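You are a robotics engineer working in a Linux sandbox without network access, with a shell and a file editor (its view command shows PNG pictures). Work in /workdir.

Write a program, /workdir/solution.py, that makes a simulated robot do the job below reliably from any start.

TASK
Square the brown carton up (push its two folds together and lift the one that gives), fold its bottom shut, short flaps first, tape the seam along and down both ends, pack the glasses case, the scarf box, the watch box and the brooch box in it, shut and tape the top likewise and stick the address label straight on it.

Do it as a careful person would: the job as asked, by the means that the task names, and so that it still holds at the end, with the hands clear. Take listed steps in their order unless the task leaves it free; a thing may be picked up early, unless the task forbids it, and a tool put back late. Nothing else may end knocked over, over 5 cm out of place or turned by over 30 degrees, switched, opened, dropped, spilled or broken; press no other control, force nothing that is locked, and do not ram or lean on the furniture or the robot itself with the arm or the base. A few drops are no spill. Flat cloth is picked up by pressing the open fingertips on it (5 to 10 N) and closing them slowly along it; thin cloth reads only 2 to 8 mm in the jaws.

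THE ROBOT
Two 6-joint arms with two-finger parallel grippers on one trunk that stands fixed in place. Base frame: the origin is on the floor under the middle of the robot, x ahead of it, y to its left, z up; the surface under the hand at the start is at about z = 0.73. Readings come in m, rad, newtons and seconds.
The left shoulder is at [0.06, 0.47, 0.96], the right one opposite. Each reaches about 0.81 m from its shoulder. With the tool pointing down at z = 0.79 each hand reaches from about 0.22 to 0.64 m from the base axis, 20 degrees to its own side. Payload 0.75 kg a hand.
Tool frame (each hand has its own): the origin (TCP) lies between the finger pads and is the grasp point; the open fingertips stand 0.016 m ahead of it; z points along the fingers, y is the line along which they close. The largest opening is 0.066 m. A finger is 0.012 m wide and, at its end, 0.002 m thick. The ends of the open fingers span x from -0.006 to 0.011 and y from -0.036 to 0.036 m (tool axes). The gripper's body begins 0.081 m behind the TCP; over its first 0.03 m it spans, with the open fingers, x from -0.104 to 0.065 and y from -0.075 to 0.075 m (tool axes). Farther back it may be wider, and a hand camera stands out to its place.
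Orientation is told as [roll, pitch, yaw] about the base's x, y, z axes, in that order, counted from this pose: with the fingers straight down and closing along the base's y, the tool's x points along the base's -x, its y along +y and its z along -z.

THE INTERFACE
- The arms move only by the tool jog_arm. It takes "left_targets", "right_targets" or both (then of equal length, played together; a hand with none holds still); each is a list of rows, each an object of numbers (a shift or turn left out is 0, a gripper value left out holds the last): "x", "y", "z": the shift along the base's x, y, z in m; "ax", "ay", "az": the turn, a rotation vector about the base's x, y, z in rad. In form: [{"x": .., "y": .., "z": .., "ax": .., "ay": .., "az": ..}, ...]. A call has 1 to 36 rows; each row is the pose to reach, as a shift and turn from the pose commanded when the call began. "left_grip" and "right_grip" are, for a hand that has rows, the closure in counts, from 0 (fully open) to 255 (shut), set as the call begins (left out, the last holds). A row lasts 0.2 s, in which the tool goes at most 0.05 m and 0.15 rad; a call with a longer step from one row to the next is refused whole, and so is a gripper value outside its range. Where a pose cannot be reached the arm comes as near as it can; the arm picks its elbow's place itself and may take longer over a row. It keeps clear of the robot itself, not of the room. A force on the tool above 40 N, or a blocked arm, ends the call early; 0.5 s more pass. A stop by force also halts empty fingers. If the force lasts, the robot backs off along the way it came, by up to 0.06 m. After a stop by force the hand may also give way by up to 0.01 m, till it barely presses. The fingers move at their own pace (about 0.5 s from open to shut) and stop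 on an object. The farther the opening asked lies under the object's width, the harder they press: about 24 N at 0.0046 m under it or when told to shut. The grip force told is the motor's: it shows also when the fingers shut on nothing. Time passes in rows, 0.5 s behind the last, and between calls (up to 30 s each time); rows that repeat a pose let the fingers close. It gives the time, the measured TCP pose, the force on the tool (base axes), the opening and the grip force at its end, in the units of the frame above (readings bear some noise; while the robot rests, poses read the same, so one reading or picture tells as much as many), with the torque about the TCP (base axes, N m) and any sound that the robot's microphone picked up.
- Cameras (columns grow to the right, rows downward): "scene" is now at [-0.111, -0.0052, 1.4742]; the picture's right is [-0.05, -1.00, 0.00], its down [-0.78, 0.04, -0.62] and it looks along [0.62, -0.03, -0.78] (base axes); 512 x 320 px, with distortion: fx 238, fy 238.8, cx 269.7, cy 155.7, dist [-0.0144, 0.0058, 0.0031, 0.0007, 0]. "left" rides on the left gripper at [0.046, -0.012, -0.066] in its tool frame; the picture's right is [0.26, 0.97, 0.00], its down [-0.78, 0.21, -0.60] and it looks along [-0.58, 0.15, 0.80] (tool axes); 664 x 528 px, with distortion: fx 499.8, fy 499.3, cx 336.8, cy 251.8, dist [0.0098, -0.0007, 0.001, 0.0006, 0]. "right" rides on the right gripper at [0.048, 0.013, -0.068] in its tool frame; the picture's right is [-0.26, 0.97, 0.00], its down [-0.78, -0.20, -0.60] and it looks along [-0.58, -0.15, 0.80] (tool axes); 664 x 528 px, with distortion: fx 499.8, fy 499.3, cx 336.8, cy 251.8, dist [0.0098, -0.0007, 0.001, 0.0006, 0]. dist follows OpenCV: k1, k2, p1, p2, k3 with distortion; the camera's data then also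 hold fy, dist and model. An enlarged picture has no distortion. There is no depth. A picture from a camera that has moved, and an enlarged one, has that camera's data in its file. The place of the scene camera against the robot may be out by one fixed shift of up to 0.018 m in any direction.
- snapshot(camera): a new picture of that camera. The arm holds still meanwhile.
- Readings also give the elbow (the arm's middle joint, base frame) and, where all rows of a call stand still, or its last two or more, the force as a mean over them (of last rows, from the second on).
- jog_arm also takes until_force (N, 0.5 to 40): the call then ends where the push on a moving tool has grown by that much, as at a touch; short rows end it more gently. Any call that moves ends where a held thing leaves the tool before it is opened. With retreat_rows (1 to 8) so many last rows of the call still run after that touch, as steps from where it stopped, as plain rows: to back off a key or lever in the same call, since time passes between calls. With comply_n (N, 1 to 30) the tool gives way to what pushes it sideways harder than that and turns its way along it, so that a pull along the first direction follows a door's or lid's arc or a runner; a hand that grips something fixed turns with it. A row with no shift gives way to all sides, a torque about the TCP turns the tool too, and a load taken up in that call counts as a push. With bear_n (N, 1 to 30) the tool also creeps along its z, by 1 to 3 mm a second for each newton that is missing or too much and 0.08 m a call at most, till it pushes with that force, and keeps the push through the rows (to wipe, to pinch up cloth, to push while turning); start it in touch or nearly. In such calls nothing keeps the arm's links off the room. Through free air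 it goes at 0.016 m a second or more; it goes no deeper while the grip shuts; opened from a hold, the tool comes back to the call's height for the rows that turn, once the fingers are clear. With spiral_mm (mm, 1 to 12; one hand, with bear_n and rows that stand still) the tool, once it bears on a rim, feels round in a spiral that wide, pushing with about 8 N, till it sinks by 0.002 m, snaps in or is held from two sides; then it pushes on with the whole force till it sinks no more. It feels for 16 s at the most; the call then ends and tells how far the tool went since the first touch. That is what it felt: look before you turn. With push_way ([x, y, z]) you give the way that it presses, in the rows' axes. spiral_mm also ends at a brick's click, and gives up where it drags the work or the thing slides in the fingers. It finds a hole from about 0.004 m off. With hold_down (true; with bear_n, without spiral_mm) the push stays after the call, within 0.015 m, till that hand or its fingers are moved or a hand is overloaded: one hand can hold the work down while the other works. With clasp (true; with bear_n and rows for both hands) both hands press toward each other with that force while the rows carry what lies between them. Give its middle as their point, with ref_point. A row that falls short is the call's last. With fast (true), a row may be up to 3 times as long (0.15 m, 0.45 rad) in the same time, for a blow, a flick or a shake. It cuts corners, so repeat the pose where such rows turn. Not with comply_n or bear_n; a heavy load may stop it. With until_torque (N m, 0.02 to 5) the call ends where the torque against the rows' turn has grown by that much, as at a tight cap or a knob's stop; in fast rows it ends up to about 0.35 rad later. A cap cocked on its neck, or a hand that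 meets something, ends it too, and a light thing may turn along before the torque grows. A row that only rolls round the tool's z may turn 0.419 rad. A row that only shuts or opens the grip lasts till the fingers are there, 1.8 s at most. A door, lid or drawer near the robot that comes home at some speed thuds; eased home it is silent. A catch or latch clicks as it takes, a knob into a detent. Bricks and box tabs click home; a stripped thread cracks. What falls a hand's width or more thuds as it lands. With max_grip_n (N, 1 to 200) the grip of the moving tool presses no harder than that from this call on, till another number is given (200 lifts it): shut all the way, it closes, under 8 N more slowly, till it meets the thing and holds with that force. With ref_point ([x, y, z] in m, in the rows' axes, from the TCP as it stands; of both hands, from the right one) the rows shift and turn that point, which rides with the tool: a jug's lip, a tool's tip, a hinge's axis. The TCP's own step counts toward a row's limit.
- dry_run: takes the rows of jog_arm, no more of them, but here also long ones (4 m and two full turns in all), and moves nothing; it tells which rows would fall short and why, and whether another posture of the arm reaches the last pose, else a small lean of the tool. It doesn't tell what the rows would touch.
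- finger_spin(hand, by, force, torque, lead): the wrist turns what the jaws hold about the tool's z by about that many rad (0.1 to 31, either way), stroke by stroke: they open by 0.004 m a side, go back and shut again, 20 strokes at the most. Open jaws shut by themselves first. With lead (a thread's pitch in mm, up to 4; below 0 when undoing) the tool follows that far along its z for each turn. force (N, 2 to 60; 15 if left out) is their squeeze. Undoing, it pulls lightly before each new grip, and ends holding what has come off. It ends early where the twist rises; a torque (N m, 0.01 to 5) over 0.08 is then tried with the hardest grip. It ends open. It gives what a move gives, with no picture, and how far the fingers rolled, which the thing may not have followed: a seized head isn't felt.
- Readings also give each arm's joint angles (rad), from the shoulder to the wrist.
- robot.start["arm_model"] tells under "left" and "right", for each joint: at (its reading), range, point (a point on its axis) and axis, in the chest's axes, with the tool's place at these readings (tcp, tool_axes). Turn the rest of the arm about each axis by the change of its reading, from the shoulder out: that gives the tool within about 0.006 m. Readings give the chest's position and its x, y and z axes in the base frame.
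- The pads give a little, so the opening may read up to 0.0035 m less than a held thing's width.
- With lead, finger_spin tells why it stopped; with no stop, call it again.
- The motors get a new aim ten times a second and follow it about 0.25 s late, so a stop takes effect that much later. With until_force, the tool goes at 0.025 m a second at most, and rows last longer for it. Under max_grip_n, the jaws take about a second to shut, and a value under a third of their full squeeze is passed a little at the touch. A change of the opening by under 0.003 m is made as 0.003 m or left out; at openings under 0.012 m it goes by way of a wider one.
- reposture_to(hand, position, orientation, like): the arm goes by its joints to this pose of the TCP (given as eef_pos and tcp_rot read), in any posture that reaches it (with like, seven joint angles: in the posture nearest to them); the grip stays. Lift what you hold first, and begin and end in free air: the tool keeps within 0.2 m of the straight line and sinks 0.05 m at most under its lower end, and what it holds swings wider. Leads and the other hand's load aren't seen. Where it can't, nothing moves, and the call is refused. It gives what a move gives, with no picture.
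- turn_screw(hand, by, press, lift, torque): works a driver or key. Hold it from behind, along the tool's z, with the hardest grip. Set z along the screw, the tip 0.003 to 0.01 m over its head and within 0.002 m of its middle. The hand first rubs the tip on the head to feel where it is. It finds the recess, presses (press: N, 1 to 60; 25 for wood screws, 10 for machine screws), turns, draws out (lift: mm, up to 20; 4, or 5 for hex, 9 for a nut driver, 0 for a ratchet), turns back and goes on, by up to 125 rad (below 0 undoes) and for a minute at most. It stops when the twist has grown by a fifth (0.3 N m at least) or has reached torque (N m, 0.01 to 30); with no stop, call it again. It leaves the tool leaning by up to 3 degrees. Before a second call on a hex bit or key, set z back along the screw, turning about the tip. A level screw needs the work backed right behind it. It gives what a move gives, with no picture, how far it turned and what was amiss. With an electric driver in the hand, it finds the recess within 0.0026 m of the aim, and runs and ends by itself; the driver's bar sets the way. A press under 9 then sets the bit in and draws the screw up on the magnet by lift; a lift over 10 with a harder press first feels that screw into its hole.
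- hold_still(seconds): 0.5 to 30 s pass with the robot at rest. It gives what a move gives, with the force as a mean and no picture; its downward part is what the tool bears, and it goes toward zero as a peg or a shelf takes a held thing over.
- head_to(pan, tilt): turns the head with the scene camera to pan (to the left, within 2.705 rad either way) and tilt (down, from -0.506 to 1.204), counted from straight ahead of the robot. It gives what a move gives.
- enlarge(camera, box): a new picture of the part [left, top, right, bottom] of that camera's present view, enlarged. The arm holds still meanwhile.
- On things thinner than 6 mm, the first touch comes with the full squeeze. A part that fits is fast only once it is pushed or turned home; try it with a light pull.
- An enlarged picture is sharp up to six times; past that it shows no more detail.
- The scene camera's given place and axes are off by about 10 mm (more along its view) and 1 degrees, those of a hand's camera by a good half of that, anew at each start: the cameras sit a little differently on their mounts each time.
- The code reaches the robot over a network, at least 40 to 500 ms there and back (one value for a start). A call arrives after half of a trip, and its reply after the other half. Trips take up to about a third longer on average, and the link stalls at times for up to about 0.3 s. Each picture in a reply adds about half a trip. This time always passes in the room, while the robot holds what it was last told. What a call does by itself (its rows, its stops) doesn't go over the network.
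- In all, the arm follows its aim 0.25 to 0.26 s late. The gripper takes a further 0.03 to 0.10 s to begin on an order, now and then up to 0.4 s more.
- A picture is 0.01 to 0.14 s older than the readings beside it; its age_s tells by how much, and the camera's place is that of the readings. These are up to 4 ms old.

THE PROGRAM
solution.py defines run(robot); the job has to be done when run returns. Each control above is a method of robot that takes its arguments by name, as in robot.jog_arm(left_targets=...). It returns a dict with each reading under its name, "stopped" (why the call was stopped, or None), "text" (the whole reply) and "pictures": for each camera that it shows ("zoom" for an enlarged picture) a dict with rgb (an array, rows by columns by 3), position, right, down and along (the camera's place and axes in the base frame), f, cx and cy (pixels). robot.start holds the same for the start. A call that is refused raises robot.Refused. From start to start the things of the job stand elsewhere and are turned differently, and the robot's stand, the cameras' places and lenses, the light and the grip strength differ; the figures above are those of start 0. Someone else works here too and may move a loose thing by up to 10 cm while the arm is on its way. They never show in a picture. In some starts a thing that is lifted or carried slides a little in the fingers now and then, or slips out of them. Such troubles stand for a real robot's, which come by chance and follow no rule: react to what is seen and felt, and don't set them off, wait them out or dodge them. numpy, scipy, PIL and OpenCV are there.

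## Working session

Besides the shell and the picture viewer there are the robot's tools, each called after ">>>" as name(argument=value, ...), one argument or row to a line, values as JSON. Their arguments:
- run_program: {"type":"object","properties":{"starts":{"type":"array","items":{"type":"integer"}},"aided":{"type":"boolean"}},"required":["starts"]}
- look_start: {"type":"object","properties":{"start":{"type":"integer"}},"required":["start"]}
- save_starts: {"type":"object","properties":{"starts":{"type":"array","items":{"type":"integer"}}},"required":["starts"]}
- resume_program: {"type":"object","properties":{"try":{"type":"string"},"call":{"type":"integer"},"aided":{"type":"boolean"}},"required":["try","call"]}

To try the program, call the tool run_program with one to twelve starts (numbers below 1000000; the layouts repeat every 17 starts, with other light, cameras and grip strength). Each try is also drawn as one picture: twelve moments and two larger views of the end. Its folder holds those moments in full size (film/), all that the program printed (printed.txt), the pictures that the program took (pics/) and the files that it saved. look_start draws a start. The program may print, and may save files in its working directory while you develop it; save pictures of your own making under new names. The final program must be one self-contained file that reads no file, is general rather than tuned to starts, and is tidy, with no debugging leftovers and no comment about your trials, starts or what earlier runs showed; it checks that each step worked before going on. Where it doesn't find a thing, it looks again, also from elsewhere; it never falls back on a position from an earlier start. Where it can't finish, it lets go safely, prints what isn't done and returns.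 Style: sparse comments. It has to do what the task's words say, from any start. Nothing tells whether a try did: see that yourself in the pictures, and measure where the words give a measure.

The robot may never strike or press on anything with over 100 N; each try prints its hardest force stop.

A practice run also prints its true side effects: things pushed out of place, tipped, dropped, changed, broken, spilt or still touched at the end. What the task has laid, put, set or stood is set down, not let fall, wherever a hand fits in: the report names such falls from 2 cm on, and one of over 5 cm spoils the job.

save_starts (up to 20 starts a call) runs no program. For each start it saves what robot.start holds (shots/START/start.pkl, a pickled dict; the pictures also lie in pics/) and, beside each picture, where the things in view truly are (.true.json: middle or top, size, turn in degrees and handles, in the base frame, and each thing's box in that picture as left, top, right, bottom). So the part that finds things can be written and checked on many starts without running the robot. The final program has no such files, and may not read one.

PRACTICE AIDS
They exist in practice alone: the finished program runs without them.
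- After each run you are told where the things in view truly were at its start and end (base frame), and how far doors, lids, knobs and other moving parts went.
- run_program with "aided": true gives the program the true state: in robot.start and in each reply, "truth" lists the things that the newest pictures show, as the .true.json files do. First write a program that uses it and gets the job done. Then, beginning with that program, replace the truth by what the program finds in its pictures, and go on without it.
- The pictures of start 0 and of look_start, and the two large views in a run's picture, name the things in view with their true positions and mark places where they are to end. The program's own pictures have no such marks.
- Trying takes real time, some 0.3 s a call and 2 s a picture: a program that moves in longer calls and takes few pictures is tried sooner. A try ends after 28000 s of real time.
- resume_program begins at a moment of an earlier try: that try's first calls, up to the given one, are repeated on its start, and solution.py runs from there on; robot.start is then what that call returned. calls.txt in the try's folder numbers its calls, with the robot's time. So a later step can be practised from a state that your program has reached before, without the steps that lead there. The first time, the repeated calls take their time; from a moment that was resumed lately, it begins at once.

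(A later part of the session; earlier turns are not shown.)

```bash
cd /workdir; cat src/50_carton.py
```

```text
# Handling the carton

HOLD = -0.05
HIGH_RIM, LOW_RIM = TABLE + FLAP + WALL + 0.001, TABLE + WALL + 0.002


def free_place(rig, x, y, yaw, rim, flaps=(0, 0, 0, 0), play=0.04):
    """The carton as near this place as the things round it allow."""
    edge = vec([(a, b, 0) for a in np.linspace(-1, 1, 9) for b in np.linspace(-1, 1, 7)]) * (LONG / 2 + BOARD, SHORT / 2 + BOARD, 0)
    foot, others = edge @ rz(rad(yaw)).T + vec(x, y, TABLE), rig.others("table", *CARTON)
    moves = [vec(a, b, 0) for a, b in itertools.product(np.linspace(-play, play, 9), repeat=2)]
    move = max(moves, key=lambda m: min(gap_to_blocks(foot + m, 0, others), 0.014) - 0.15 * norm(m)
               + min(foot[:, 0].min() + m[0] - rig.edge + 0.03, 0))
    return Box(vec(x, y, 0) + move, rad(yaw), rim, flaps)


def roomiest(hand, ways, enough=0.3):
    """Of several ways for a hand, the one that keeps its joints farthest from their ends."""
    def worth(way):
        q = vec([inverse(hand, *pose) for pose in way])
        jump = abs(np.diff(q, axis=0)).max() if len(q) > 1 else 0
        return min(min(slack(hand, pose) for pose in way), enough) - (jump > 2) - 0.02 * abs(q[:, 5]).max() * (enough > 0.2)
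    return max(ways, key=worth)


def pusher(sleeve, angle, push=0.0, press=0.0, clear=0.0, above=0.0):
    """The right hand with its fingers' sides on the fold that rises.

    As the walls stand up it leans over them and bears down with one finger's edge, so that the carton does not slide."""
    left, a = sleeve.left, rad(angle)
    corner = sleeve.middle - left * (LONG / 2 + clear) + SHORT * (Z * np.sin(a) - left * np.cos(a)) + Z * (2 * BOARD + above)
    roll, slope = rad(np.interp(angle, (45, 85), (0, 45))), rad(np.interp(angle, (20, 45, 95, 135), (6, 25, 72, 64)))
    taper = np.arctan(0.2 * np.cos(roll) + 0.46 * np.sin(roll))
    normal = left * np.cos(slope) - Z * np.sin(slope)
    R = turn(normal * rad(np.interp(angle, (70, 135), (0, -30)))) @ facing(slanted(-left, np.degrees(slope - taper)), left) @ rz(-roll)
    back = np.interp(angle, (0, 60, 90), (0.01, 0.015, 0.028))
    point = vec(0.0075 + 0.2 * back, (0.016 + 0.46 * back) * min(roll * 4, 1), 0.016 - back)
    return pressing("right", (corner - R @ point, R), unit(sleeve.middle + left * LONG / 2 - corner) * push + normal * press, corner)


def stopper(sleeve, push=0.0, press=0.0, clear=0.0, above=0.0, tilt=21):
    """The left hand with its tips on the table and their corners against the fold that stays down, as high as its crease."""
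    point = sleeve.middle + sleeve.left * (LONG / 2 + clear) + Z * (BOARD + above)
    R = facing(slanted(-sleeve.left, tilt), -sleeve.left)
    return pressing("left", (point - R @ vec(0.009, 0, 0.0155), R), -sleeve.left * push - Z * press, point)


def room_to_square(rig, sleeve):
    """The least gap between the other things and the hands or the carton, if it is squared here."""
    others = rig.others("table", *CARTON)
    upright = clasping(sleeve.middle + Z * 0.11 - sleeve.axis * 0.02, sleeve.left, LONG / 2 + 0.03, -sleeve.axis, np.eye(3), 0 * Z)
    reach = [slack("left", stopper(sleeve, clear=0.01, above=0.07)), *[slack(h, upright[h]) for h in HANDS],
             *[slack("right", pusher(sleeve, *at)) for at in ((2,), (135,), (82, 0, 0, 0, 0.07))]]
    return min((min(reach) - 0.06) * 0.1, clearance("left", stopper(sleeve, clear=0.008), others, hand_points(0.012)),
               clearance("right", pusher(sleeve, 2, clear=0.008), others, hand_points(0.03)),
               *[gap_to_blocks(Sleeve(sleeve.middle, sleeve.yaw, rad(a)).skin(), 0, others) for a in (2, 20, 45, 90, 135)],
               (sleeve.middle[0] - rig.edge - 0.085) * 0.2)


def better_place(rig, sleeve):
    """Where the flat carton can be dragged straight, with more room to square it; None if it has enough."""
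    room, others = room_to_square(rig, sleeve), rig.others("table", "platform", *CARTON)
    if room > 0.001:
        return None
    least = min(gap_to_blocks(sleeve.skin(), 0, others), 0.002) - 0.002
    best, score = None, room + 0.002
    for move in itertools.product(np.arange(-0.14, 0.15, 0.01), np.arange(-0.1, 0.11, 0.01), [0]):
        cost = 0.04 * norm(move)
        if 0.012 - cost > score and gap_to_blocks(np.vstack([sleeve.skin() + vec(move) * t for t in (0.25, 0.5, 0.75, 1)]), 0, others) > least:
            place = Sleeve(sleeve.middle + move, sleeve.yaw, FLAT)
            worth = min(room_to_square(rig, place), 0.012) - cost
            if worth > score:
                best, score = place, worth
    return best


def drag(rig, sleeve, target):
    """Moves the flat carton with the right hand's fingertips pressed on its middle."""
    def hand(middle, up=0.0, press=0.0):
        point = middle - sleeve.left * 0.09 + Z * (0.008 + up)
        return pressing("right", tip_at(point, facing(-Z, -sleeve.axis)), -Z * press, point)

    def miss():
        return (hand(target.middle)[0] - rig.pose("right")[0]) * (1, 1, 0)

    rig.go("right", hand(sleeve.middle, 0.05 + sleeve.rise[2]), grip=FULL)
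    if apart(find_sleeve(rig, sleeve.centre, [sleeve.angle], HANDS), sleeve) > 0.01:
        return
    rig.go("right", hand(sleeve.middle, 0.012 + sleeve.rise[2]))
    rig.line("right", hand(sleeve.middle), hand(sleeve.middle, 0, 6), hand(target.middle, 0, 6), speed=0.007, rest=1)
    beyond = 0 * Z
    for _ in range(3):
        if norm(miss()) > 0.003 and norm(beyond) < 0.04:
            beyond = beyond + miss() * min(1, 0.02 / norm(miss()))
            rig.line("right", hand(target.middle + beyond, 0, 6), speed=0.007, rest=1)
    reached = target.middle - miss()
    rig.line("right", hand(reached, 0, 6), hand(reached), hand(reached, 0.06), speed=0.012)


def raise_walls(rig, sleeve, tilt):
    """Pushes the two folds together and lifts the right one until the walls stand. Tells whether they did."""
    def hands(s, above):
        return {"left": stopper(s, 0, 0, 0.006, above, tilt), "right": pusher(s, np.degrees(s.angle), 0, 0, 0.006, above)}

    def squeeze(*steps, **options):
        rig.lead([{"left": stopper(s, 0.8 * push, 3, tilt=tilt), "right": pusher(s, max(a, angle), push if angle < 10 else min(push, 6))}
                  for a, push in steps], **options)
        return norm(rig.tip("left") - rig.tip("right"))

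    rig.travel(hands(sleeve, 0.07), grips={"left": 0.012, "right": 0.03})
    s = find_sleeve(rig, sleeve.centre, [sleeve.angle], HANDS)
    if apart(s, sleeve) > 0.008:
        return False
    angle, most = np.degrees(s.angle), min(15, 6.5 / (s.middle[0] - 0.29 * s.left[0] - 0.06))
    rig.travel(hands(s, 0.02))
    rig.lead([hands(s, 0.006)], speed=0.015)
    rig.settle(*HANDS, within=0.001)
    rig.lead([{"left": stopper(s, 0, 1, 0.004, tilt=tilt), "right": pusher(s, angle, clear=0.004)}], speed=0.005, rest=1)
    squeeze((2, 3), (5, 5), speed=0.006, rest=1)
    span = squeeze((5, most), speed=0.003, rest=7)
    rig.note("squeezed")
    shrunk = span - squeeze((10, most), (18, 10), (28, 7), speed=0.006, rest=1)
    rig.note(f"raised {shrunk * 1000:.0f}")
    if shrunk < 0.005 and angle < 10:
        squeeze((5, 6), (2, 2), speed=0.01)
        rig.lead([hands(s, 0.003), hands(s, 0.06)], speed=0.01)
        return False
    rig.lead([{"left": stopper(s, back, max(0, 3 - 200 * up), clear, up, lean), "right": pusher(s, max(a, angle), push, press)}
              for a, push, press, back, clear, up, lean in
              ((45, 5, 0, 3, 0, 0, tilt), (60, 2, 2, 2, 0, 0, tilt), (73, 0, 4, 1.5, 0, 0.012, 27), (84, 0, 4, 1, 0, 0.035, 35),
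               (95, 0, 4, 0.5, 0.008, 0.05, 40))], speed=0.01, rest=2)
    rig.note("stood")
    rig.line("left", stopper(s, 0, 0, 0.04, 0.07, 40), stopper(s, 0, 0, 0.1, 0.15, 34), stopper(s, 0, 0, 0.2, 0.2))
    return True


def overbend(rig, sleeve, seconds):
    """Bends the walls past square for a while, so that they spring back to square."""
    rig.note("alone")
    rig.line("right", *[pusher(sleeve, a, 0, 4) for a in (100, 110, 120, 128)], pusher(sleeve, 135, 0, 6), speed=0.012, rest=2)
    rig.note("overbent")
    rig.robot.hold_still(seconds=seconds)
    rig.line("right", *[pusher(sleeve, a, above=0.016 * min(1, (135 - a) / 25)) for a in (125, 110, 95, 85)],
             pusher(sleeve, 82, clear=0.04, above=0.07), speed=0.02)


def square_up(rig):
    seconds, drags = 10, 0
    for tilt in (21, 21, 21, 25, 18, 21, 25, 18, 21, 25, 18, 21):
        sleeve = rig.things["carton"]
        if sleeve.angle > rad(85 if seconds < 30 else 80):
            return
        target = sleeve.angle < rad(35) and drags < 5 and better_place(rig, Sleeve(sleeve.middle, sleeve.yaw, FLAT))
        angles = FLAT, rad(15), rad(45), SQUARE
        try:
            if target:
                drags += 1
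                drag(rig, sleeve, target)
            elif raise_walls(rig, sleeve, tilt):
                overbend(rig, rig.things["carton"], seconds)
                seconds, angles = min(2 * seconds, 30), angles[::-1]
        except Failed as trouble:
            print("Squaring again:", trouble)
            rig.withdraw(*HANDS)
        find_sleeve(rig, rig.things["carton"].centre, angles, HANDS)
    raise Failed("the carton does not open")


def clasping(centre, n, half, side, roll, offset, push=0.0):
    """Both hands' tips on two opposite walls: the shut left hand is the pivot, the open right one does the turning."""
    R = facing(n, roll @ side)
    axes = {"left": facing(slanted(heading(rad(-75)) - 1.5 * n, 81), -Z - 0.35 * X), "right": turn(R[:, 1] * -rad(10) * R[2, 0]) @ R}
    out = {}
    for hand, R in axes.items():
        point, inward = centre + SIDE[hand] * n * half + roll @ offset, -SIDE[hand] * n
        corner = R @ vec(0.0045, 0, 0) + inward * 0.005 * abs(inward @ R[:, 0])
        out[hand] = pressing(hand, tip_at(point - corner, R), inward * push, point)
    return out


def clasp(rig, thing, find, grasp, half, target, target_axis, angle, lift):
    """Takes the carton between the hands, turns it about the line between them and sets it down.

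    Grasp gives the carton's centre, the way to the left hand, the right hand's x and how far the tips are off the centre."""
    def hands(centre, n, gap, roll, push=0.0):
        swung = rz(bearing(n) - bearing(axis))
        return clasping(centre, n, half + gap, swung @ side, turn(n * roll), swung @ offset, push)

    def hover(thing):
        nonlocal middle, axis, side, offset
        middle, axis, side, offset = grasp(thing)
        rig.travel(hands(middle + Z * 0.04, axis, 0.03, 0), grips={"left": 0, "right": 0.06})

    push = 6
    middle, axis, side, offset = grasp(thing)
    middle, axis, side, offset = grasp(approach(thing, hover, find))
    rig.lead([hands(middle, axis, 0.012, 0)], speed=0.02)
    rig.settle(*HANDS)
    rig.lead([hands(middle, axis, 0, 0, push)], speed=0.008, rest=1)
    rig.note("clasped")
    top = vec(target[0], target[1], lift)
    steps = [hands(middle + Z * 0.03, axis, 0, 0, push)]
    for t in np.linspace(0, 1, 1 + int(abs(angle) / rad(10)))[1:]:
        s = min(1, 0.3 + 0.7 * abs(angle) * t / rad(30))
        steps.append(hands(middle + (top - middle) * s, unit(axis + (target_axis - axis) * min(1, 2 * t)), 0, angle * t, push))
    rig.lead(steps, speed=0.02, swing=0.1, rest=1)
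    rig.note("turned")
    rig.lead([hands(target, target_axis, 0, angle, push)], speed=0.012, rest=1)
    rig.note("down")
    rig.lead([hands(target, target_axis, 0.012, angle)], speed=0.01)
    rig.lead([hands(target + Z * 0.04, target_axis, 0.05, angle)])


def lying_grasp(sleeve):
    return sleeve.centre, sleeve.left, -sleeve.axis, Z * 0.018 - sleeve.axis * 0.022


def stand_on_top(rig, sleeve, place):
    """Stands the squared carton on its top flaps, with its long side from left to right."""
    clasp(rig, sleeve, lambda s: find_sleeve(rig, s.centre, [SQUARE], HANDS), lying_grasp, LONG / 2 + BOARD,
          vec(place[0], place[1], TABLE + FLAP + WALL / 2), Y, np.pi / 2, 0.91)
    return find_box(rig, Box(place, np.pi / 2, TABLE + FLAP + WALL + 0.001), free=HANDS)


def turn_over(rig, box, place):
    clasp(rig, box, lambda b: find_box(rig, b, free=HANDS), lambda b: (b.at(0, 0, -WALL / 2), b.across, Z, -Z * 0.022), SHORT / 2 + BOARD,
          place.at(0, 0, 0.003 - WALL / 2), place.across, -np.pi, 0.925)
    return find_box(rig, place, free=HANDS)


def flap_way(hand, hinge, inward, arc, fingers, opening=FULL, side=1):
    """Poses that lead the leading fingertip round a hinge: (angle from upright, radius, force).

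    The finger is on the flap's outside for side 1 and on its inside for side -1."""
    ways = []
    for sign in (1, -1):
        R = facing(fingers, sign * np.cross(Z, inward))
        finger = R @ vec(0.003, (opening / 2 + 0.001) * np.sign(R[:, 1] @ inward), 0.016)
        way = []
        for angle, radius, force in arc:
            out, onward = Z * np.cos(rad(angle)) + inward * np.sin(rad(angle)), inward * np.cos(rad(angle)) - Z * np.sin(rad(angle))
            point = hinge + out * radius - onward * BOARD * (side > 0)
            way.append(pressing(hand, (point - finger, R), onward * force * side, point))
        ways.append(way)
    return roomiest(hand, ways)


def splay_long_flaps(rig):
    """Bends both long flaps outward, so that the hand fits between them. Their edges need not slide on the fingers."""
    def ways(box):
        out = {}
        for hand, tilt in (("left", 35), ("right", 25)):
            tips = [FLAP * heading(-rad(a)) - 0.018 * heading(-rad(max(a, tilt + 5))) for a in (-12, 0, 15, 30, 45, 60, 72, 82)]
            arc = [(np.degrees(bearing(t)), norm(t), 1.5 * (i > 1)) for i, t in enumerate(tips)]
            out[hand] = flap_way(hand, box.at(0, SIDE[hand] * SHORT / 2), -SIDE[hand] * box.across, arc,
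                                 slanted(-SIDE[hand] * box.across, tilt) + box.along * 0.3 * (hand == "left"), 0.045, -1)
        return out

    def hover(box):
        rig.travel({h: (w[0][0] - w[0][1][:, 2] * 0.05, w[0][1]) for h, w in ways(box).items()}, grips=dict.fromkeys(HANDS, 0.045))

    for _ in range(3):
        box = approach(rig.things["carton"].near_yaw(0), hover, lambda b: find_box(rig, b, (1, 3), HANDS))
        rig.settle(*HANDS)
        rig.follow(ways(box), speed=0.012, rest=2)
        rig.note("splayed")
        rig.robot.hold_still(seconds=8)
        rig.follow({h: [w[-2], w[-3], (w[-3][0] + Z * 0.07, w[-3][1])] for h, w in ways(box).items()}, speed=0.015)
        keep(rig, box.bent(0, -45))
        rig.park(*HANDS)
        box = find_box(rig, box.bent(0, -35), (1, 3), HANDS)
        if box.flaps[1::2].max() < -25:
            return
    raise Failed("the long flaps do not stay apart")


def fold_short_flaps(rig, packed):
    """Both short flaps at once, so that the carton stays put, and well past flat, so that they stay down.

    The open sleeve tends to shear under the push, which jams the flaps. Pushing a little off the middle holds it square."""
    depth, opening = (124, 0) if packed else (138, FULL)
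    arc = [(-18, 0.11, 0) if packed else (-35, 0.075, 0), (-15, 0.055, 0)]
    arc += [(a, 0.045, 3) for a in range(0, depth - 4, 15)] + [(depth, 0.045, 5)]

    def ways(box):
        box = box.near_yaw(rad(130))
        fingers = {h: slanted(-SIDE[h] * box.along, 40) for h in HANDS}
        if packed:
            fingers = {"left": slanted(box.across - 0.5 * box.along, 38), "right": slanted(box.along, 8)}
        return {h: flap_way(h, box.at(SIDE[h] * LONG / 2, 0.03 if packed else SIDE[h] * aside, -0.004), -SIDE[h] * box.along,
                            arc, fingers[h], opening) for h in HANDS}

    def hover(box):
        rig.travel({h: w[0] for h, w in ways(box).items()}, grips=dict.fromkeys(HANDS, opening))

    for aside in (0.008, 0.018, 0, 0.028):
        box = approach(rig.things["carton"], hover, lambda b: find_box(rig, b, free=HANDS))
        way = ways(box)
        rig.follow({h: w[1:2] for h, w in way.items()})
        rig.settle(*HANDS)
        rig.follow({h: w[2:9] for h, w in way.items()}, speed=0.01, rest=1)
        jammed = max(rig.pose(h)[0][2] - rig.aim[h][0][2] for h in HANDS) > 0.013
        fine(rig, f"level {jammed}")  #dev
        if not jammed:
            rig.follow({h: w[9:] for h, w in way.items()}, speed=0.01, rest=2)
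            rig.note("bent")
            rig.robot.hold_still(seconds=10)
        rig.follow({h: [(rig.aim[h][0] + Z * 0.05, w[0][1]), (w[0][0] + Z * 0.03, w[0][1])] for h, w in way.items()}, speed=0.02)
        box = find_box(rig, box.folded({0: 30 if jammed else 75, 2: 30 if jammed else 75}), (0, 2), HANDS)
        rig.note(f"shorts {box.flaps.round()}")
        if box.flaps[::2].min() > 40 and not jammed:
            keep(rig, box.folded(dict.fromkeys((0, 2), 78 if packed else 88)))
            return
    raise Failed("the short flaps do not stay down")


def slide(rig, box, target, flap):
    """Pinches an upright flap, given by the way from the middle to it, and slides the carton to the target."""
    def way(box):
        stages = [Box(box.middle + (target.middle - box.middle) * t, box.yaw + wrap(target.yaw - box.yaw) * t, box.rim)
                  for t in np.linspace(0, 1, 10)]
        return roomiest("right", [[(b.at(flap[0] * (LONG + BOARD) / 2, flap[1] * (SHORT + BOARD) / 2, FLAP - 0.022),
                                    facing(-Z, sign * (b.across if flap[0] else b.along))) for b in stages] for sign in (1, -1)])

    def hover(box):
        p, R = way(box)[0]
        rig.go("right", (p + Z * 0.06, R), grip=0.05)

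    for _ in range(3):
        box = approach(box, hover, lambda b: find_box(rig, b, free=["right"]))
        rig.line("right", way(box)[0], speed=0.02)
        rig.settle("right")
        rig.grip("right", 0, max_grip_n=200)
        rig.line("right", *[(p + Z * 0.003, R) for p, R in way(box)], speed=0.012, swing=0.08)
        rig.settle("right")
        rig.note("swung")
        rig.grip("right", 0.04)
        rig.shift("right", Z * 0.06)
        box = find_box(rig, Box(target.middle, target.yaw, box.rim, box.flaps), free=["right"])
        if apart(box, target) < 0.016:
            return box
    raise Failed("the carton does not follow the hand")


def on_seam(box, along, across=0.0, up=0.0, force=0 * Z):
    """The open left hand with its fingertips astride the seam."""
    way = unit(box.along - box.across)
    point = box.at(along, across, BOARD + 0.004 + up)
    return pressing("left", tip_at(point, facing(slanted(way, 42), -way)), force, point)


class Closing:
    """Folds both long flaps flat and leaves the left hand holding them down."""

    def __init__(self, rig):
        self.rig, self.box, self.force = rig, rig.things["carton"].near_yaw(0), 2.0

    def hand(self, hand, inward, up, push=0.0, press=0.0):
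        """A hand with its leading fingertips so far inward of its flap's hinge and above it."""
        box = self.box
        if hand == "left":
            return on_seam(box, 0.035, SHORT / 2 + 0.031 - inward, up - BOARD, -box.across * push - Z * press)
        point = box.at(0.025, inward - SHORT / 2 - 0.008, up + 0.003)
        return pressing(hand, tip_at(point, facing(slanted(box.across, 35), box.across)), box.across * push - Z * press, point)

    def on_flap(self, hand, angle):
        radius = np.interp(angle, (44, 60), (0.07, 0.069 if hand == "left" else 0.062))
        sin, cos = np.sin(rad(angle)), np.cos(rad(angle))
        press = max(self.force * sin, np.interp(angle, (45, 60, 75, 90), (0, 2, 4, 8.5)))
        return self.hand(hand, radius * sin - BOARD * cos, radius * cos + BOARD * sin, self.force * cos, press)

    def wedge(self, back, up, push=0.0):
        """The right hand across the short flaps, with its tips inside the left wall."""
        point = self.box.at(0, SHORT / 2 - 0.004 - back, up)
        return pressing("right", tip_at(point, facing(slanted(self.box.across, 56), -self.box.across)), self.box.across * push, point)

    def hover(self, box, poses):
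        self.box = box
        self.rig.travel(poses(), grips=dict.fromkeys(HANDS, FULL))

    def approach(self, poses):
        approach(self.box, lambda box: self.hover(box, poses), lambda box: find_box(self.rig, box, free=HANDS))

    def bend(self, first, poses):
        """Bends flaps half way in, and pushes as hard as their creases turn out to need."""
        for angles in (range(first, 1, 15), [15], [30], [44], [44]):
            ways = {h: [poses(a)[h] for a in angles] for h in poses(0)}
            self.rig.follow(ways, speed=0.012, rest=1)
            push = self.rig.effort({h: -SIDE[h] * self.box.across for h in ways})
            self.force = np.clip(push / np.cos(rad(angles[-1])) + 0.3, 1.5, 7)
            print(f"   crease {angles[-1]} {self.force:.1f}", end="")  #dev

    def lies_flat(self, *hands):
        tips = [(self.rig.tip(h) - self.box.at(0, 0)) @ rz(self.box.yaw) for h in hands]
        print("   tips", (vec(tips)[:, 1:] * 1000).round())  #dev
        if max(tip[2] for tip in tips) > 0.02 or max(abs(tip[1]) - 0.02 * (h == "left") for h, tip in zip(hands, tips)) > 0.058:
            raise Failed("a long flap does not go down")

    def both(self):
        self.approach(lambda: {h: self.hand(h, -0.035, 0.06) for h in HANDS})
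        self.rig.settle(*HANDS)
        self.bend(-15, lambda a: {h: self.on_flap(h, a) for h in HANDS})
        self.rig.lead([{h: self.on_flap(h, a) for h in HANDS} for a in (60, 75, 90)], speed=0.01, rest=3)

    def left_first(self):
        """In the packed carton the short flaps stay half up, so the right hand holds them down for the left flap."""
        rig = self.rig
        self.approach(lambda: {"left": self.hand("left", -0.085, 0.055), "right": self.wedge(0.05, 0.11)})
        rig.line("right", self.wedge(0.012, 0.04), speed=0.02)
        rig.settle(*HANDS)
        rig.line("right", self.wedge(0.008, 0), self.wedge(0.002, -0.018), speed=0.01, rest=1)
        rig.note("wedged")
        self.bend(-45, lambda a: {"left": self.on_flap("left", a), "right": self.wedge(0.002, -0.018, self.force * np.cos(rad(a)) * (a > -45))})
        rig.grip("right", 0.02, rest=6)
        rig.note("left half")
        rig.lead([{"left": self.on_flap("left", a), "right": self.wedge(back, up)} for a, back, up in
                  ((52, 0.015, -0.01), (60, 0.04, 0.005), (68, 0.075, 0.028), (76, 0.11, 0.06), (85, 0.14, 0.09), (90, 0.17, 0.12))], speed=0.012)
        rig.note("left flat")
        self.lies_flat("left")
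        self.box = find_box(rig, self.box.folded({0: 90, 1: 90, 2: 90}), [3])

    def right_last(self):
        rig = self.rig
        rig.go("right", self.hand("right", -0.085, 0.055), grip=FULL)
        rig.line("left", self.hand("left", 0.065, BOARD, 0, 8), speed=0.01)
        self.bend(-45, lambda a: {"right": self.on_flap("right", a)})
        rig.line("right", *[self.on_flap("right", a) for a in (60, 75, 90)], speed=0.012, rest=3)

    def hold(self):
        """The left hand goes astride the seam and takes the right flap over."""
        rig = self.rig
        rig.note("folded")
        box = self.box = find_box(rig, self.box.bent(90, 90))
        self.lies_flat(*HANDS)
        rig.line("left", self.hand("left", 0.07, BOARD + 0.004, 0, 3), on_seam(box, HOLD + 0.015, 0.02, 0.005, -box.across - Z * 2),
                 on_seam(box, HOLD, 0, 0.004, -box.across - Z * 2), speed=0.01, rest=1)
        rig.settle("left", within=0.006)
        rig.line("left", on_seam(box, HOLD, force=-Z * 9), speed=0.01, rest=1)
        rig.line("right", self.hand("right", 0.06, 0.04), self.hand("right", -0.03, 0.08))
        rig.note("held")
        box = find_box(rig, box)
        view = rig.zoom(box.at(0, 0), 3.2)
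        gap = view.sample(plane(box.at(0, -0.04), box.along * 0.005, -box.across * 0.005, 7, 7), evidence(rig, view, ["carton"], []))
        print("   gap", gap.mean().round(2))  #dev
        if gap.mean() < 0.25:
            raise Failed("the right long flap does not stay down")


def fold_long_flaps(rig, packed):
    closing = Closing(rig)
    if packed and closing.box.flaps[1] < 40:
        closing.left_first()
        closing.right_last()
    else:
        closing.both()
    closing.hold()
```

```bash
cd /workdir; cat src/60_tape.py
```

```text
# Taping

GUN_GRIP, GUN_MIDDLE, GUN_WEIGHT, GUN_DROOP = vec(-0.2, 0.037, -0.0115), vec(-0.12, 0.05, 0), 3.0, rad(42)
GUN_BALLS = vec((0, 0, 0, 0.03), (-0.05, 0.02, 0, 0.03), (-0.106, 0.061, 0, 0.06), (-0.2, 0.037, 0, 0.022), (-0.28, 0.037, 0, 0.022))
GUN_STRIP = np.vstack([GUN_ROLLER, prism([(-0.105, 0.009, 0)], Z * 0.024, -Z * 0.024)])
UPRIGHT, STEEP, SHALLOW = 86, 75, 45
# The handle rocks in the jaws and stays so: the nose is up by this much under its own weight, on the far wall and after that.
HANGING, PULLED, EASED = rad((-4.2, 3.5, 0.8))
LEAN, NEAR = 0.1, 2.4
END, TOP, DEPTH = LONG / 2 + BOARD + ROLLER, BOARD + ROLLER, 0.06


def hold_gun(rig, origin, axes):
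    rig.gun = origin, axes
    rig.load["right"] = [np.c_[origin + GUN_BALLS[:, :3] @ axes.T, GUN_BALLS[:, 3]]]
    rig.weight["right"] = GUN_WEIGHT, origin + axes @ GUN_MIDDLE


def slipped(hold, roll=0.0, droop=0.0, aside=0.0, rock=0.0):
    """The gun's origin and axes in the hand after it has turned about the grip and slid."""
    origin, axes = hold
    turned = axes @ turn(vec(roll + rock / np.tan(GUN_DROOP), droop, rock))
    return origin + axes @ (GUN_GRIP + Z * aside) - turned @ GUN_GRIP, turned


def gun_way(gun):
    """The hand on the gun's handle, from lying flat to raised about the nose, and lifted off."""
    point, nose = gun.origin + rz(gun.yaw) @ GUN_GRIP, gun.origin + rz(gun.yaw) @ vec(0.005, 0, -0.029)
    points = [nose + turn(heading(gun.yaw + np.pi / 2) * rad(a)) @ (point - nose) for a in (0, 7, 15, 25, 35, 45)]
    return roomiest("right", [[(p, rz(gun.yaw + rad(skew) + np.pi) @ DOWN) for p in points + [points[-1] + Z * 0.04]]
                              for skew in (0, -4, 4, -8, 8)], 0.12)


def fetch_gun(rig):
    """In a light grip the gun's nose stays down as the handle is raised, until the handle rests against the gripper's body."""
    def hover(gun):
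        p, R = gun_way(gun)[0]
        rig.go("right", (p + Z * 0.09, R), grip=0.055)

    def find(gun):
        return keep(rig, rig.search("tape gun", lambda view: spot_gun(rig, view, gun) or spot_gun(rig, view), gun.middle, 3.2, ["right"]))

    def take(way):
        p, R = way[0]
        rig.line("right", (p + Z * 0.035, R), speed=0.02)
        rig.settle("right")
        rig.line("right", way[0], speed=0.01)
        if abs(rig.grip("right", 0, rest=6, max_grip_n=12) - 0.021) > 0.006:
            raise Failed("the jaws are not on the handle")
        rig.weight["right"] = GUN_WEIGHT / 2, np.zeros(3)
        rig.line("right", *way[1:-1], (way[-2][0] + Z * 0.008, R), speed=0.012)
        rig.grip("right", 0, rest=6, max_grip_n=200)
        axes = (ry(-GUN_DROOP) @ DOWN @ rz(np.pi)).T
        hold_gun(rig, *slipped((axes @ -GUN_GRIP, axes), aside=0.009))
        rig.line("right", way[-1], speed=0.02)
        if not holding(rig, "right"):
            raise Failed("the tape gun has left the hand")

    for _ in range(4):
        gun = approach(rig.things["tape gun"], hover, find)
        rig.home = rig.home or gun
        try:
            return take(gun_way(gun))
        except Failed as trouble:
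            print("Taking the tape gun again:", trouble)
            rig.gun = None
            rig.withdraw("right")
    raise Failed("the tape gun cannot be taken")


def put_gun_back(rig):
    """Sets the sunken nose down first and lays the handle down round it."""
    way = gun_way(keep(rig, rig.home))[::-1]
    rig.go("right", way[0], pace=0.6)
    rig.line("right", way[1], speed=0.01)
    rig.weight["right"] = 0.0, np.zeros(3)
    rig.line("right", *way[2:], speed=0.01, rest=1, max_grip_n=12)
    rig.grip("right", 0.05, max_grip_n=200)
    rig.load["right"], rig.gun = (), None
    rig.shift("right", Z * 0.08, speed=0.02)


def beside_seam(box, up=0.0, press=0.0):
    """The open left hand with both fingertips on the left flap, out of the gun's way."""
    way = unit(box.along * 0.3 - box.across)
    point = box.at(-0.005, 0.062, BOARD + 0.004 + up)
    return pressing("left", tip_at(point, facing(slanted(way, 50), way)), -Z * press, point)


class Taping:
    """Rolls tape up the far end, along the seam and down the near end. The left hand holds the flaps until the tape does."""

    def __init__(self, rig, astride):
        self.rig, self.box, self.astride = rig, rig.things["carton"].near_yaw(0), astride
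        self.aside, self.force, self.rock, self.lean = 0.0, 1.0, 0.0, 0.0

    def pose(self, along, up, pitch=STEEP, ahead=0.0, press=0.0):
        """The roller on the seam's line and the gun's nose down by pitch.

        The gun leans so that its load holds it against the gripper."""
        box = self.box
        push = (box.along * ahead - Z * press) * self.force
        gun = facing(self.lean * Z - box.across, box.along * np.cos(rad(pitch)) - Z * np.sin(rad(pitch)))
        origin, axes = slipped(self.rig.gun, rock=self.rock)
        point, R = box.at(along, self.aside, up), gun @ axes.T
        return pressing("right", (point - R @ origin, R), push, point)

    def roll(self, *steps, speed=0.006, **options):
        self.rig.line("right", *[self.pose(*s) for s in steps], speed=speed, swing=0.06, **options)

    def where(self):
        p, R = self.rig.pose("right")
        return (p + R @ slipped(self.rig.gun, rock=self.rock)[0] - self.box.at(0, 0)) @ rz(self.box.yaw)

    def picture(self):
        """A layer that shows how the gun sits in the hand. Where tape may lie on the carton, its colour tells nothing."""
        def shape(x):
            origin, axes = slipped(hold, *x, rock)
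            return [p + (origin + part @ axes.T) @ R.T for part in (GUN_ROLL, GUN_HANDLE, GUN_STRIP)]

        rig, box = self.rig, self.box
        if not holding(rig, "right"):
            raise Failed("the tape gun has left the hand")
        (p, R), hold, rock = rig.pose("right"), rig.gun, self.rock
        view = rig.zoom(p + R @ (hold[0] + hold[1] @ vec(-0.11, 0.04, 0)), 3.6)
        strip = outline(view, [slab(box.middle, box.yaw, LONG + 0.012, 0.052, box.rim - 0.05, box.rim + BOARD)])
        return view, evidence(rig, view, ["red", "tape"]) - strip * evidence(rig, view, ["tape"], []), shape

    def fit_hold(self, layers, spread, good):
        for reach in (1, 3):
            x = fit(layers, np.zeros(3), vec(spread) * reach, 22, stay=60)
            match, seen = edge_match(*layers[-1][:2], layers[-1][2](x)[:1])
            print(f"   hold {np.degrees(x[:2]).round(1)} {x[2] * 1000:.1f} match {match:.2f} {seen:.2f}", end="")  #dev
            if match > good and seen > 0.15 and abs(x).max() < 0.3:
                hold_gun(self.rig, *slipped(self.rig.gun, *x))
                return True
        return False

    def look(self):
        self.box = find_box(self.rig, self.box)
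        self.fit_hold([self.picture()], (0.002, 0.025, 0.0003), 0.7)
        gshow(self)

    def arrive(self):
        self.rock = HANGING
        for along in (0.12, 0.1, 0.13):
            layers = []
            for pitch in (SHALLOW, STEEP):
                self.rig.go("right", self.pose(along, 0.09, pitch), pace=0.6)
                layers.append(self.picture())
            if self.fit_hold(layers, (0.07, 0.06, 0.007), 0.76):
                self.box = find_box(self.rig, self.box)
                return
        raise Failed("the tape gun is not seen in the hand")

    def correct(self, error):
        """The roller is so far, in the carton's axes, from where it was thought to be."""
        origin, axes = self.rig.gun
        hold_gun(self.rig, origin + rz(self.box.yaw) @ error @ self.rig.pose("right")[1], axes)

    def bear(self, along, up, pitch, ahead, press):
        """Presses the roller on the carton, and learns from where it comes to rest how far it is from the hand."""
        out = unit((-ahead, 0, press))
        for _ in range(8):
            self.roll((along, up, pitch, ahead, press), rest=1)
            miss = np.clip((self.where() - (along, 0, up)) @ out, -0.005, 0.01)
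            self.correct(-out * miss)
            print(f"   give {miss * 1000:.1f}", end="")  #dev
            if abs(miss) < 0.002:
                return
        raise Failed("the roller does not come to bear on the carton")

    def bear_on_line(self, along, up=TOP, pitch=STEEP, ahead=0, press=5):
        """The roller is eased and set right if it has run off the seam's line."""
        self.bear(along, up, pitch, ahead, press)
        self.look()
        if abs(self.where()[1] - self.aside) > 0.004:
            self.roll((along, up, pitch), (along - 0.003 * np.sign(ahead), up + 0.003 * np.sign(press), pitch), rest=1)
            self.rig.settle("right")
            self.roll((along, up, pitch), (along, up, pitch, ahead, press))
            gshow(self, "righted")

    def far_end(self):
        self.roll((END + 0.014, 0.04, UPRIGHT), (END + 0.014, -DEPTH, UPRIGHT), speed=0.012)
        self.rig.settle("right")
        gshow(self, "before")
        self.rock = PULLED
        self.bear_on_line(END, -DEPTH, UPRIGHT, -3, 0)
        self.roll((END, -0.004, UPRIGHT - 4, -3), speed=0.005, rest=1)
        gshow(self, "up")
        self.rock = EASED
        self.roll((END + 0.004, 0.002), (END, TOP + 0.018), (0.105, TOP + 0.018), speed=0.01)
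        self.rig.settle("right")

    def make_way(self):
        rig, box = self.rig, self.box
        if self.astride:
            rig.line("left", on_seam(box, HOLD), on_seam(box, HOLD - 0.01, 0.02, 0.03), on_seam(box, HOLD - 0.03, 0.1, 0.05), speed=0.02)
        self.astride = False
        rig.go("left", beside_seam(box, 0.04), grip=FULL)
        rig.settle("left")
        rig.line("left", beside_seam(box), beside_seam(box, 0, 9), speed=0.01)

    def seam(self):
        """Tells whether it got to the end."""
        stops, rips = (0.105, 0.075, 0.03, -0.02, -0.075, -0.125), self.rig.rips
        for here, there in zip(stops, stops[1:]):
            self.bear_on_line(here)
            if self.astride and there < 0:
                if self.rig.rips == rips:
                    self.roll((here, TOP), (here, TOP + 0.08))
                    return False
                self.make_way()
            self.roll((there, TOP, STEEP, 0, 5))
        return True

    def near_end(self):
        """The jaws bear little more than the push that the tape needs, so the roller feels for the wall from well off."""
        self.roll((-END + 0.004, TOP - 0.002, STEEP, 0, 2), (-END - 0.016, 0.014))
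        self.rig.settle("right")
        self.look()
        mark(self.rig, "off")
        self.rock, self.lean = HANGING, LEAN
        self.roll((-END - 0.022, 0.01, SHALLOW), (-END - 0.022, -0.008, SHALLOW), speed=0.012)
        self.rig.settle("right")
        self.correct(X * 0.008)
        for depth in (0.008, 0.033, DEPTH):
            self.bear(-END, -depth, SHALLOW, NEAR, 0)
            gshow(self, "wall")
        self.roll((-END - 0.025, -DEPTH, SHALLOW), (-END - 0.035, 0.06, SHALLOW), speed=0.012)
        self.lean = 0.0

    def strip(self, far, top, near):
        self.arrive()
        if far:
            self.far_end()
        if top and not self.seam():
            return
        if near and not top:
            self.rock = EASED
            self.roll((0.05, 0.06), (-0.09, 0.06), (-0.09, TOP + 0.018), speed=0.02)
            self.bear_on_line(-0.09)
        if near:
            self.near_end()
        else:
            self.rig.shift("right", Z * 0.08, speed=0.012)


def taped(view, middles, across):
    """Which of these spots on a wall show tape: it is redder than the card on either side."""
    redness = tint(view.rgb) @ np.float32((1, -1, 0))
    strip, card = [view.sample(vec([[m + Z * a + across * b * s for a in (-0.004, 0, 0.004) for b in offsets for s in (-1, 1)]
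                                    for m in middles]), redness) for offsets in ((0.002, 0.007, 0.012), (0.036, 0.04, 0.044))]
    print("   cells", (np.median(strip, 1) - np.median(card, 1)).round(2))  #dev
    return np.median(strip, 1) - np.median(card, 1) > 0.12


def seam_taped(rig, box):
    """Which stretches of the seam, from the near end on, show tape."""
    spots = [box.at(a, b, BOARD) for a in np.linspace(-0.108, 0.108, 10) for b in (-0.012, -0.006, 0.006, 0.012)]
    view = rig.zoom(box.at(-0.02, 0), 3.2)
    shares = view.sample(vec(spots).reshape(10, 4, 3), evidence(rig, view, ["tape"], ["carton", "table"])).mean(1)
    print("   cells", shares.round(1))  #dev
    return shares > 0.2


def end_taped(rig, box, end):
    """The far end is out of the scene camera's view, so the right hand goes and looks."""
    spots = [box.at(end * (LONG / 2 + BOARD), 0, -depth) for depth in (0.01, 0.03, 0.049)]
    if end < 0:
        view = rig.zoom(spots[1], 4)
    else:
        view = rig.peer("right", spots[1], [box.at(*at) for at in ((0.21, 0, 0.12), (0.19, -0.03, 0.14), (0.19, -0.08, 0.13), (0.17, -0.04, 0.15))])
    rig.walls = getattr(rig, "walls", []) + [view.sample(plane(box.at(end * (LONG / 2 + BOARD), .07, .015), -Z * .0005, -box.across * .0005, 200, 280))]; cv2.imwrite("walls.png", np.hstack(rig.walls)[..., ::-1])  #dev
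    return taped(view, spots, box.across) if view else np.ones(3, bool)


def tape_seam(rig, astride):
    """Lays a strip, and more tape wherever a bare spot shows."""
    taping, far, top, near = Taping(rig, astride), *np.zeros((3, 3), bool)
    if not astride:
        taping.make_way()
    for taping.aside, taping.force in ((0, 1), (0, 1.2), (0.005, 1.2), (-0.005, 1.4)):
        fetch_gun(rig)
        mark(rig, "gun")
        taping.strip(not far.all(), not top.all(), not near.all())
        put_gun_back(rig)
        box = taping.box = find_box(rig, taping.box)
        far = far if far.all() else end_taped(rig, box, 1)
        top, near = seam_taped(rig, box) & (not taping.astride), end_taped(rig, box, -1)
        if far.all() and top.all() and near.all():
            break
    if not (far[:2].all() and top.all() and near[:2].all()):
        raise Failed("the tape does not cover the seam and both ends")
    rig.line("left", beside_seam(box), beside_seam(box, 0.05))
    rig.home = None
```

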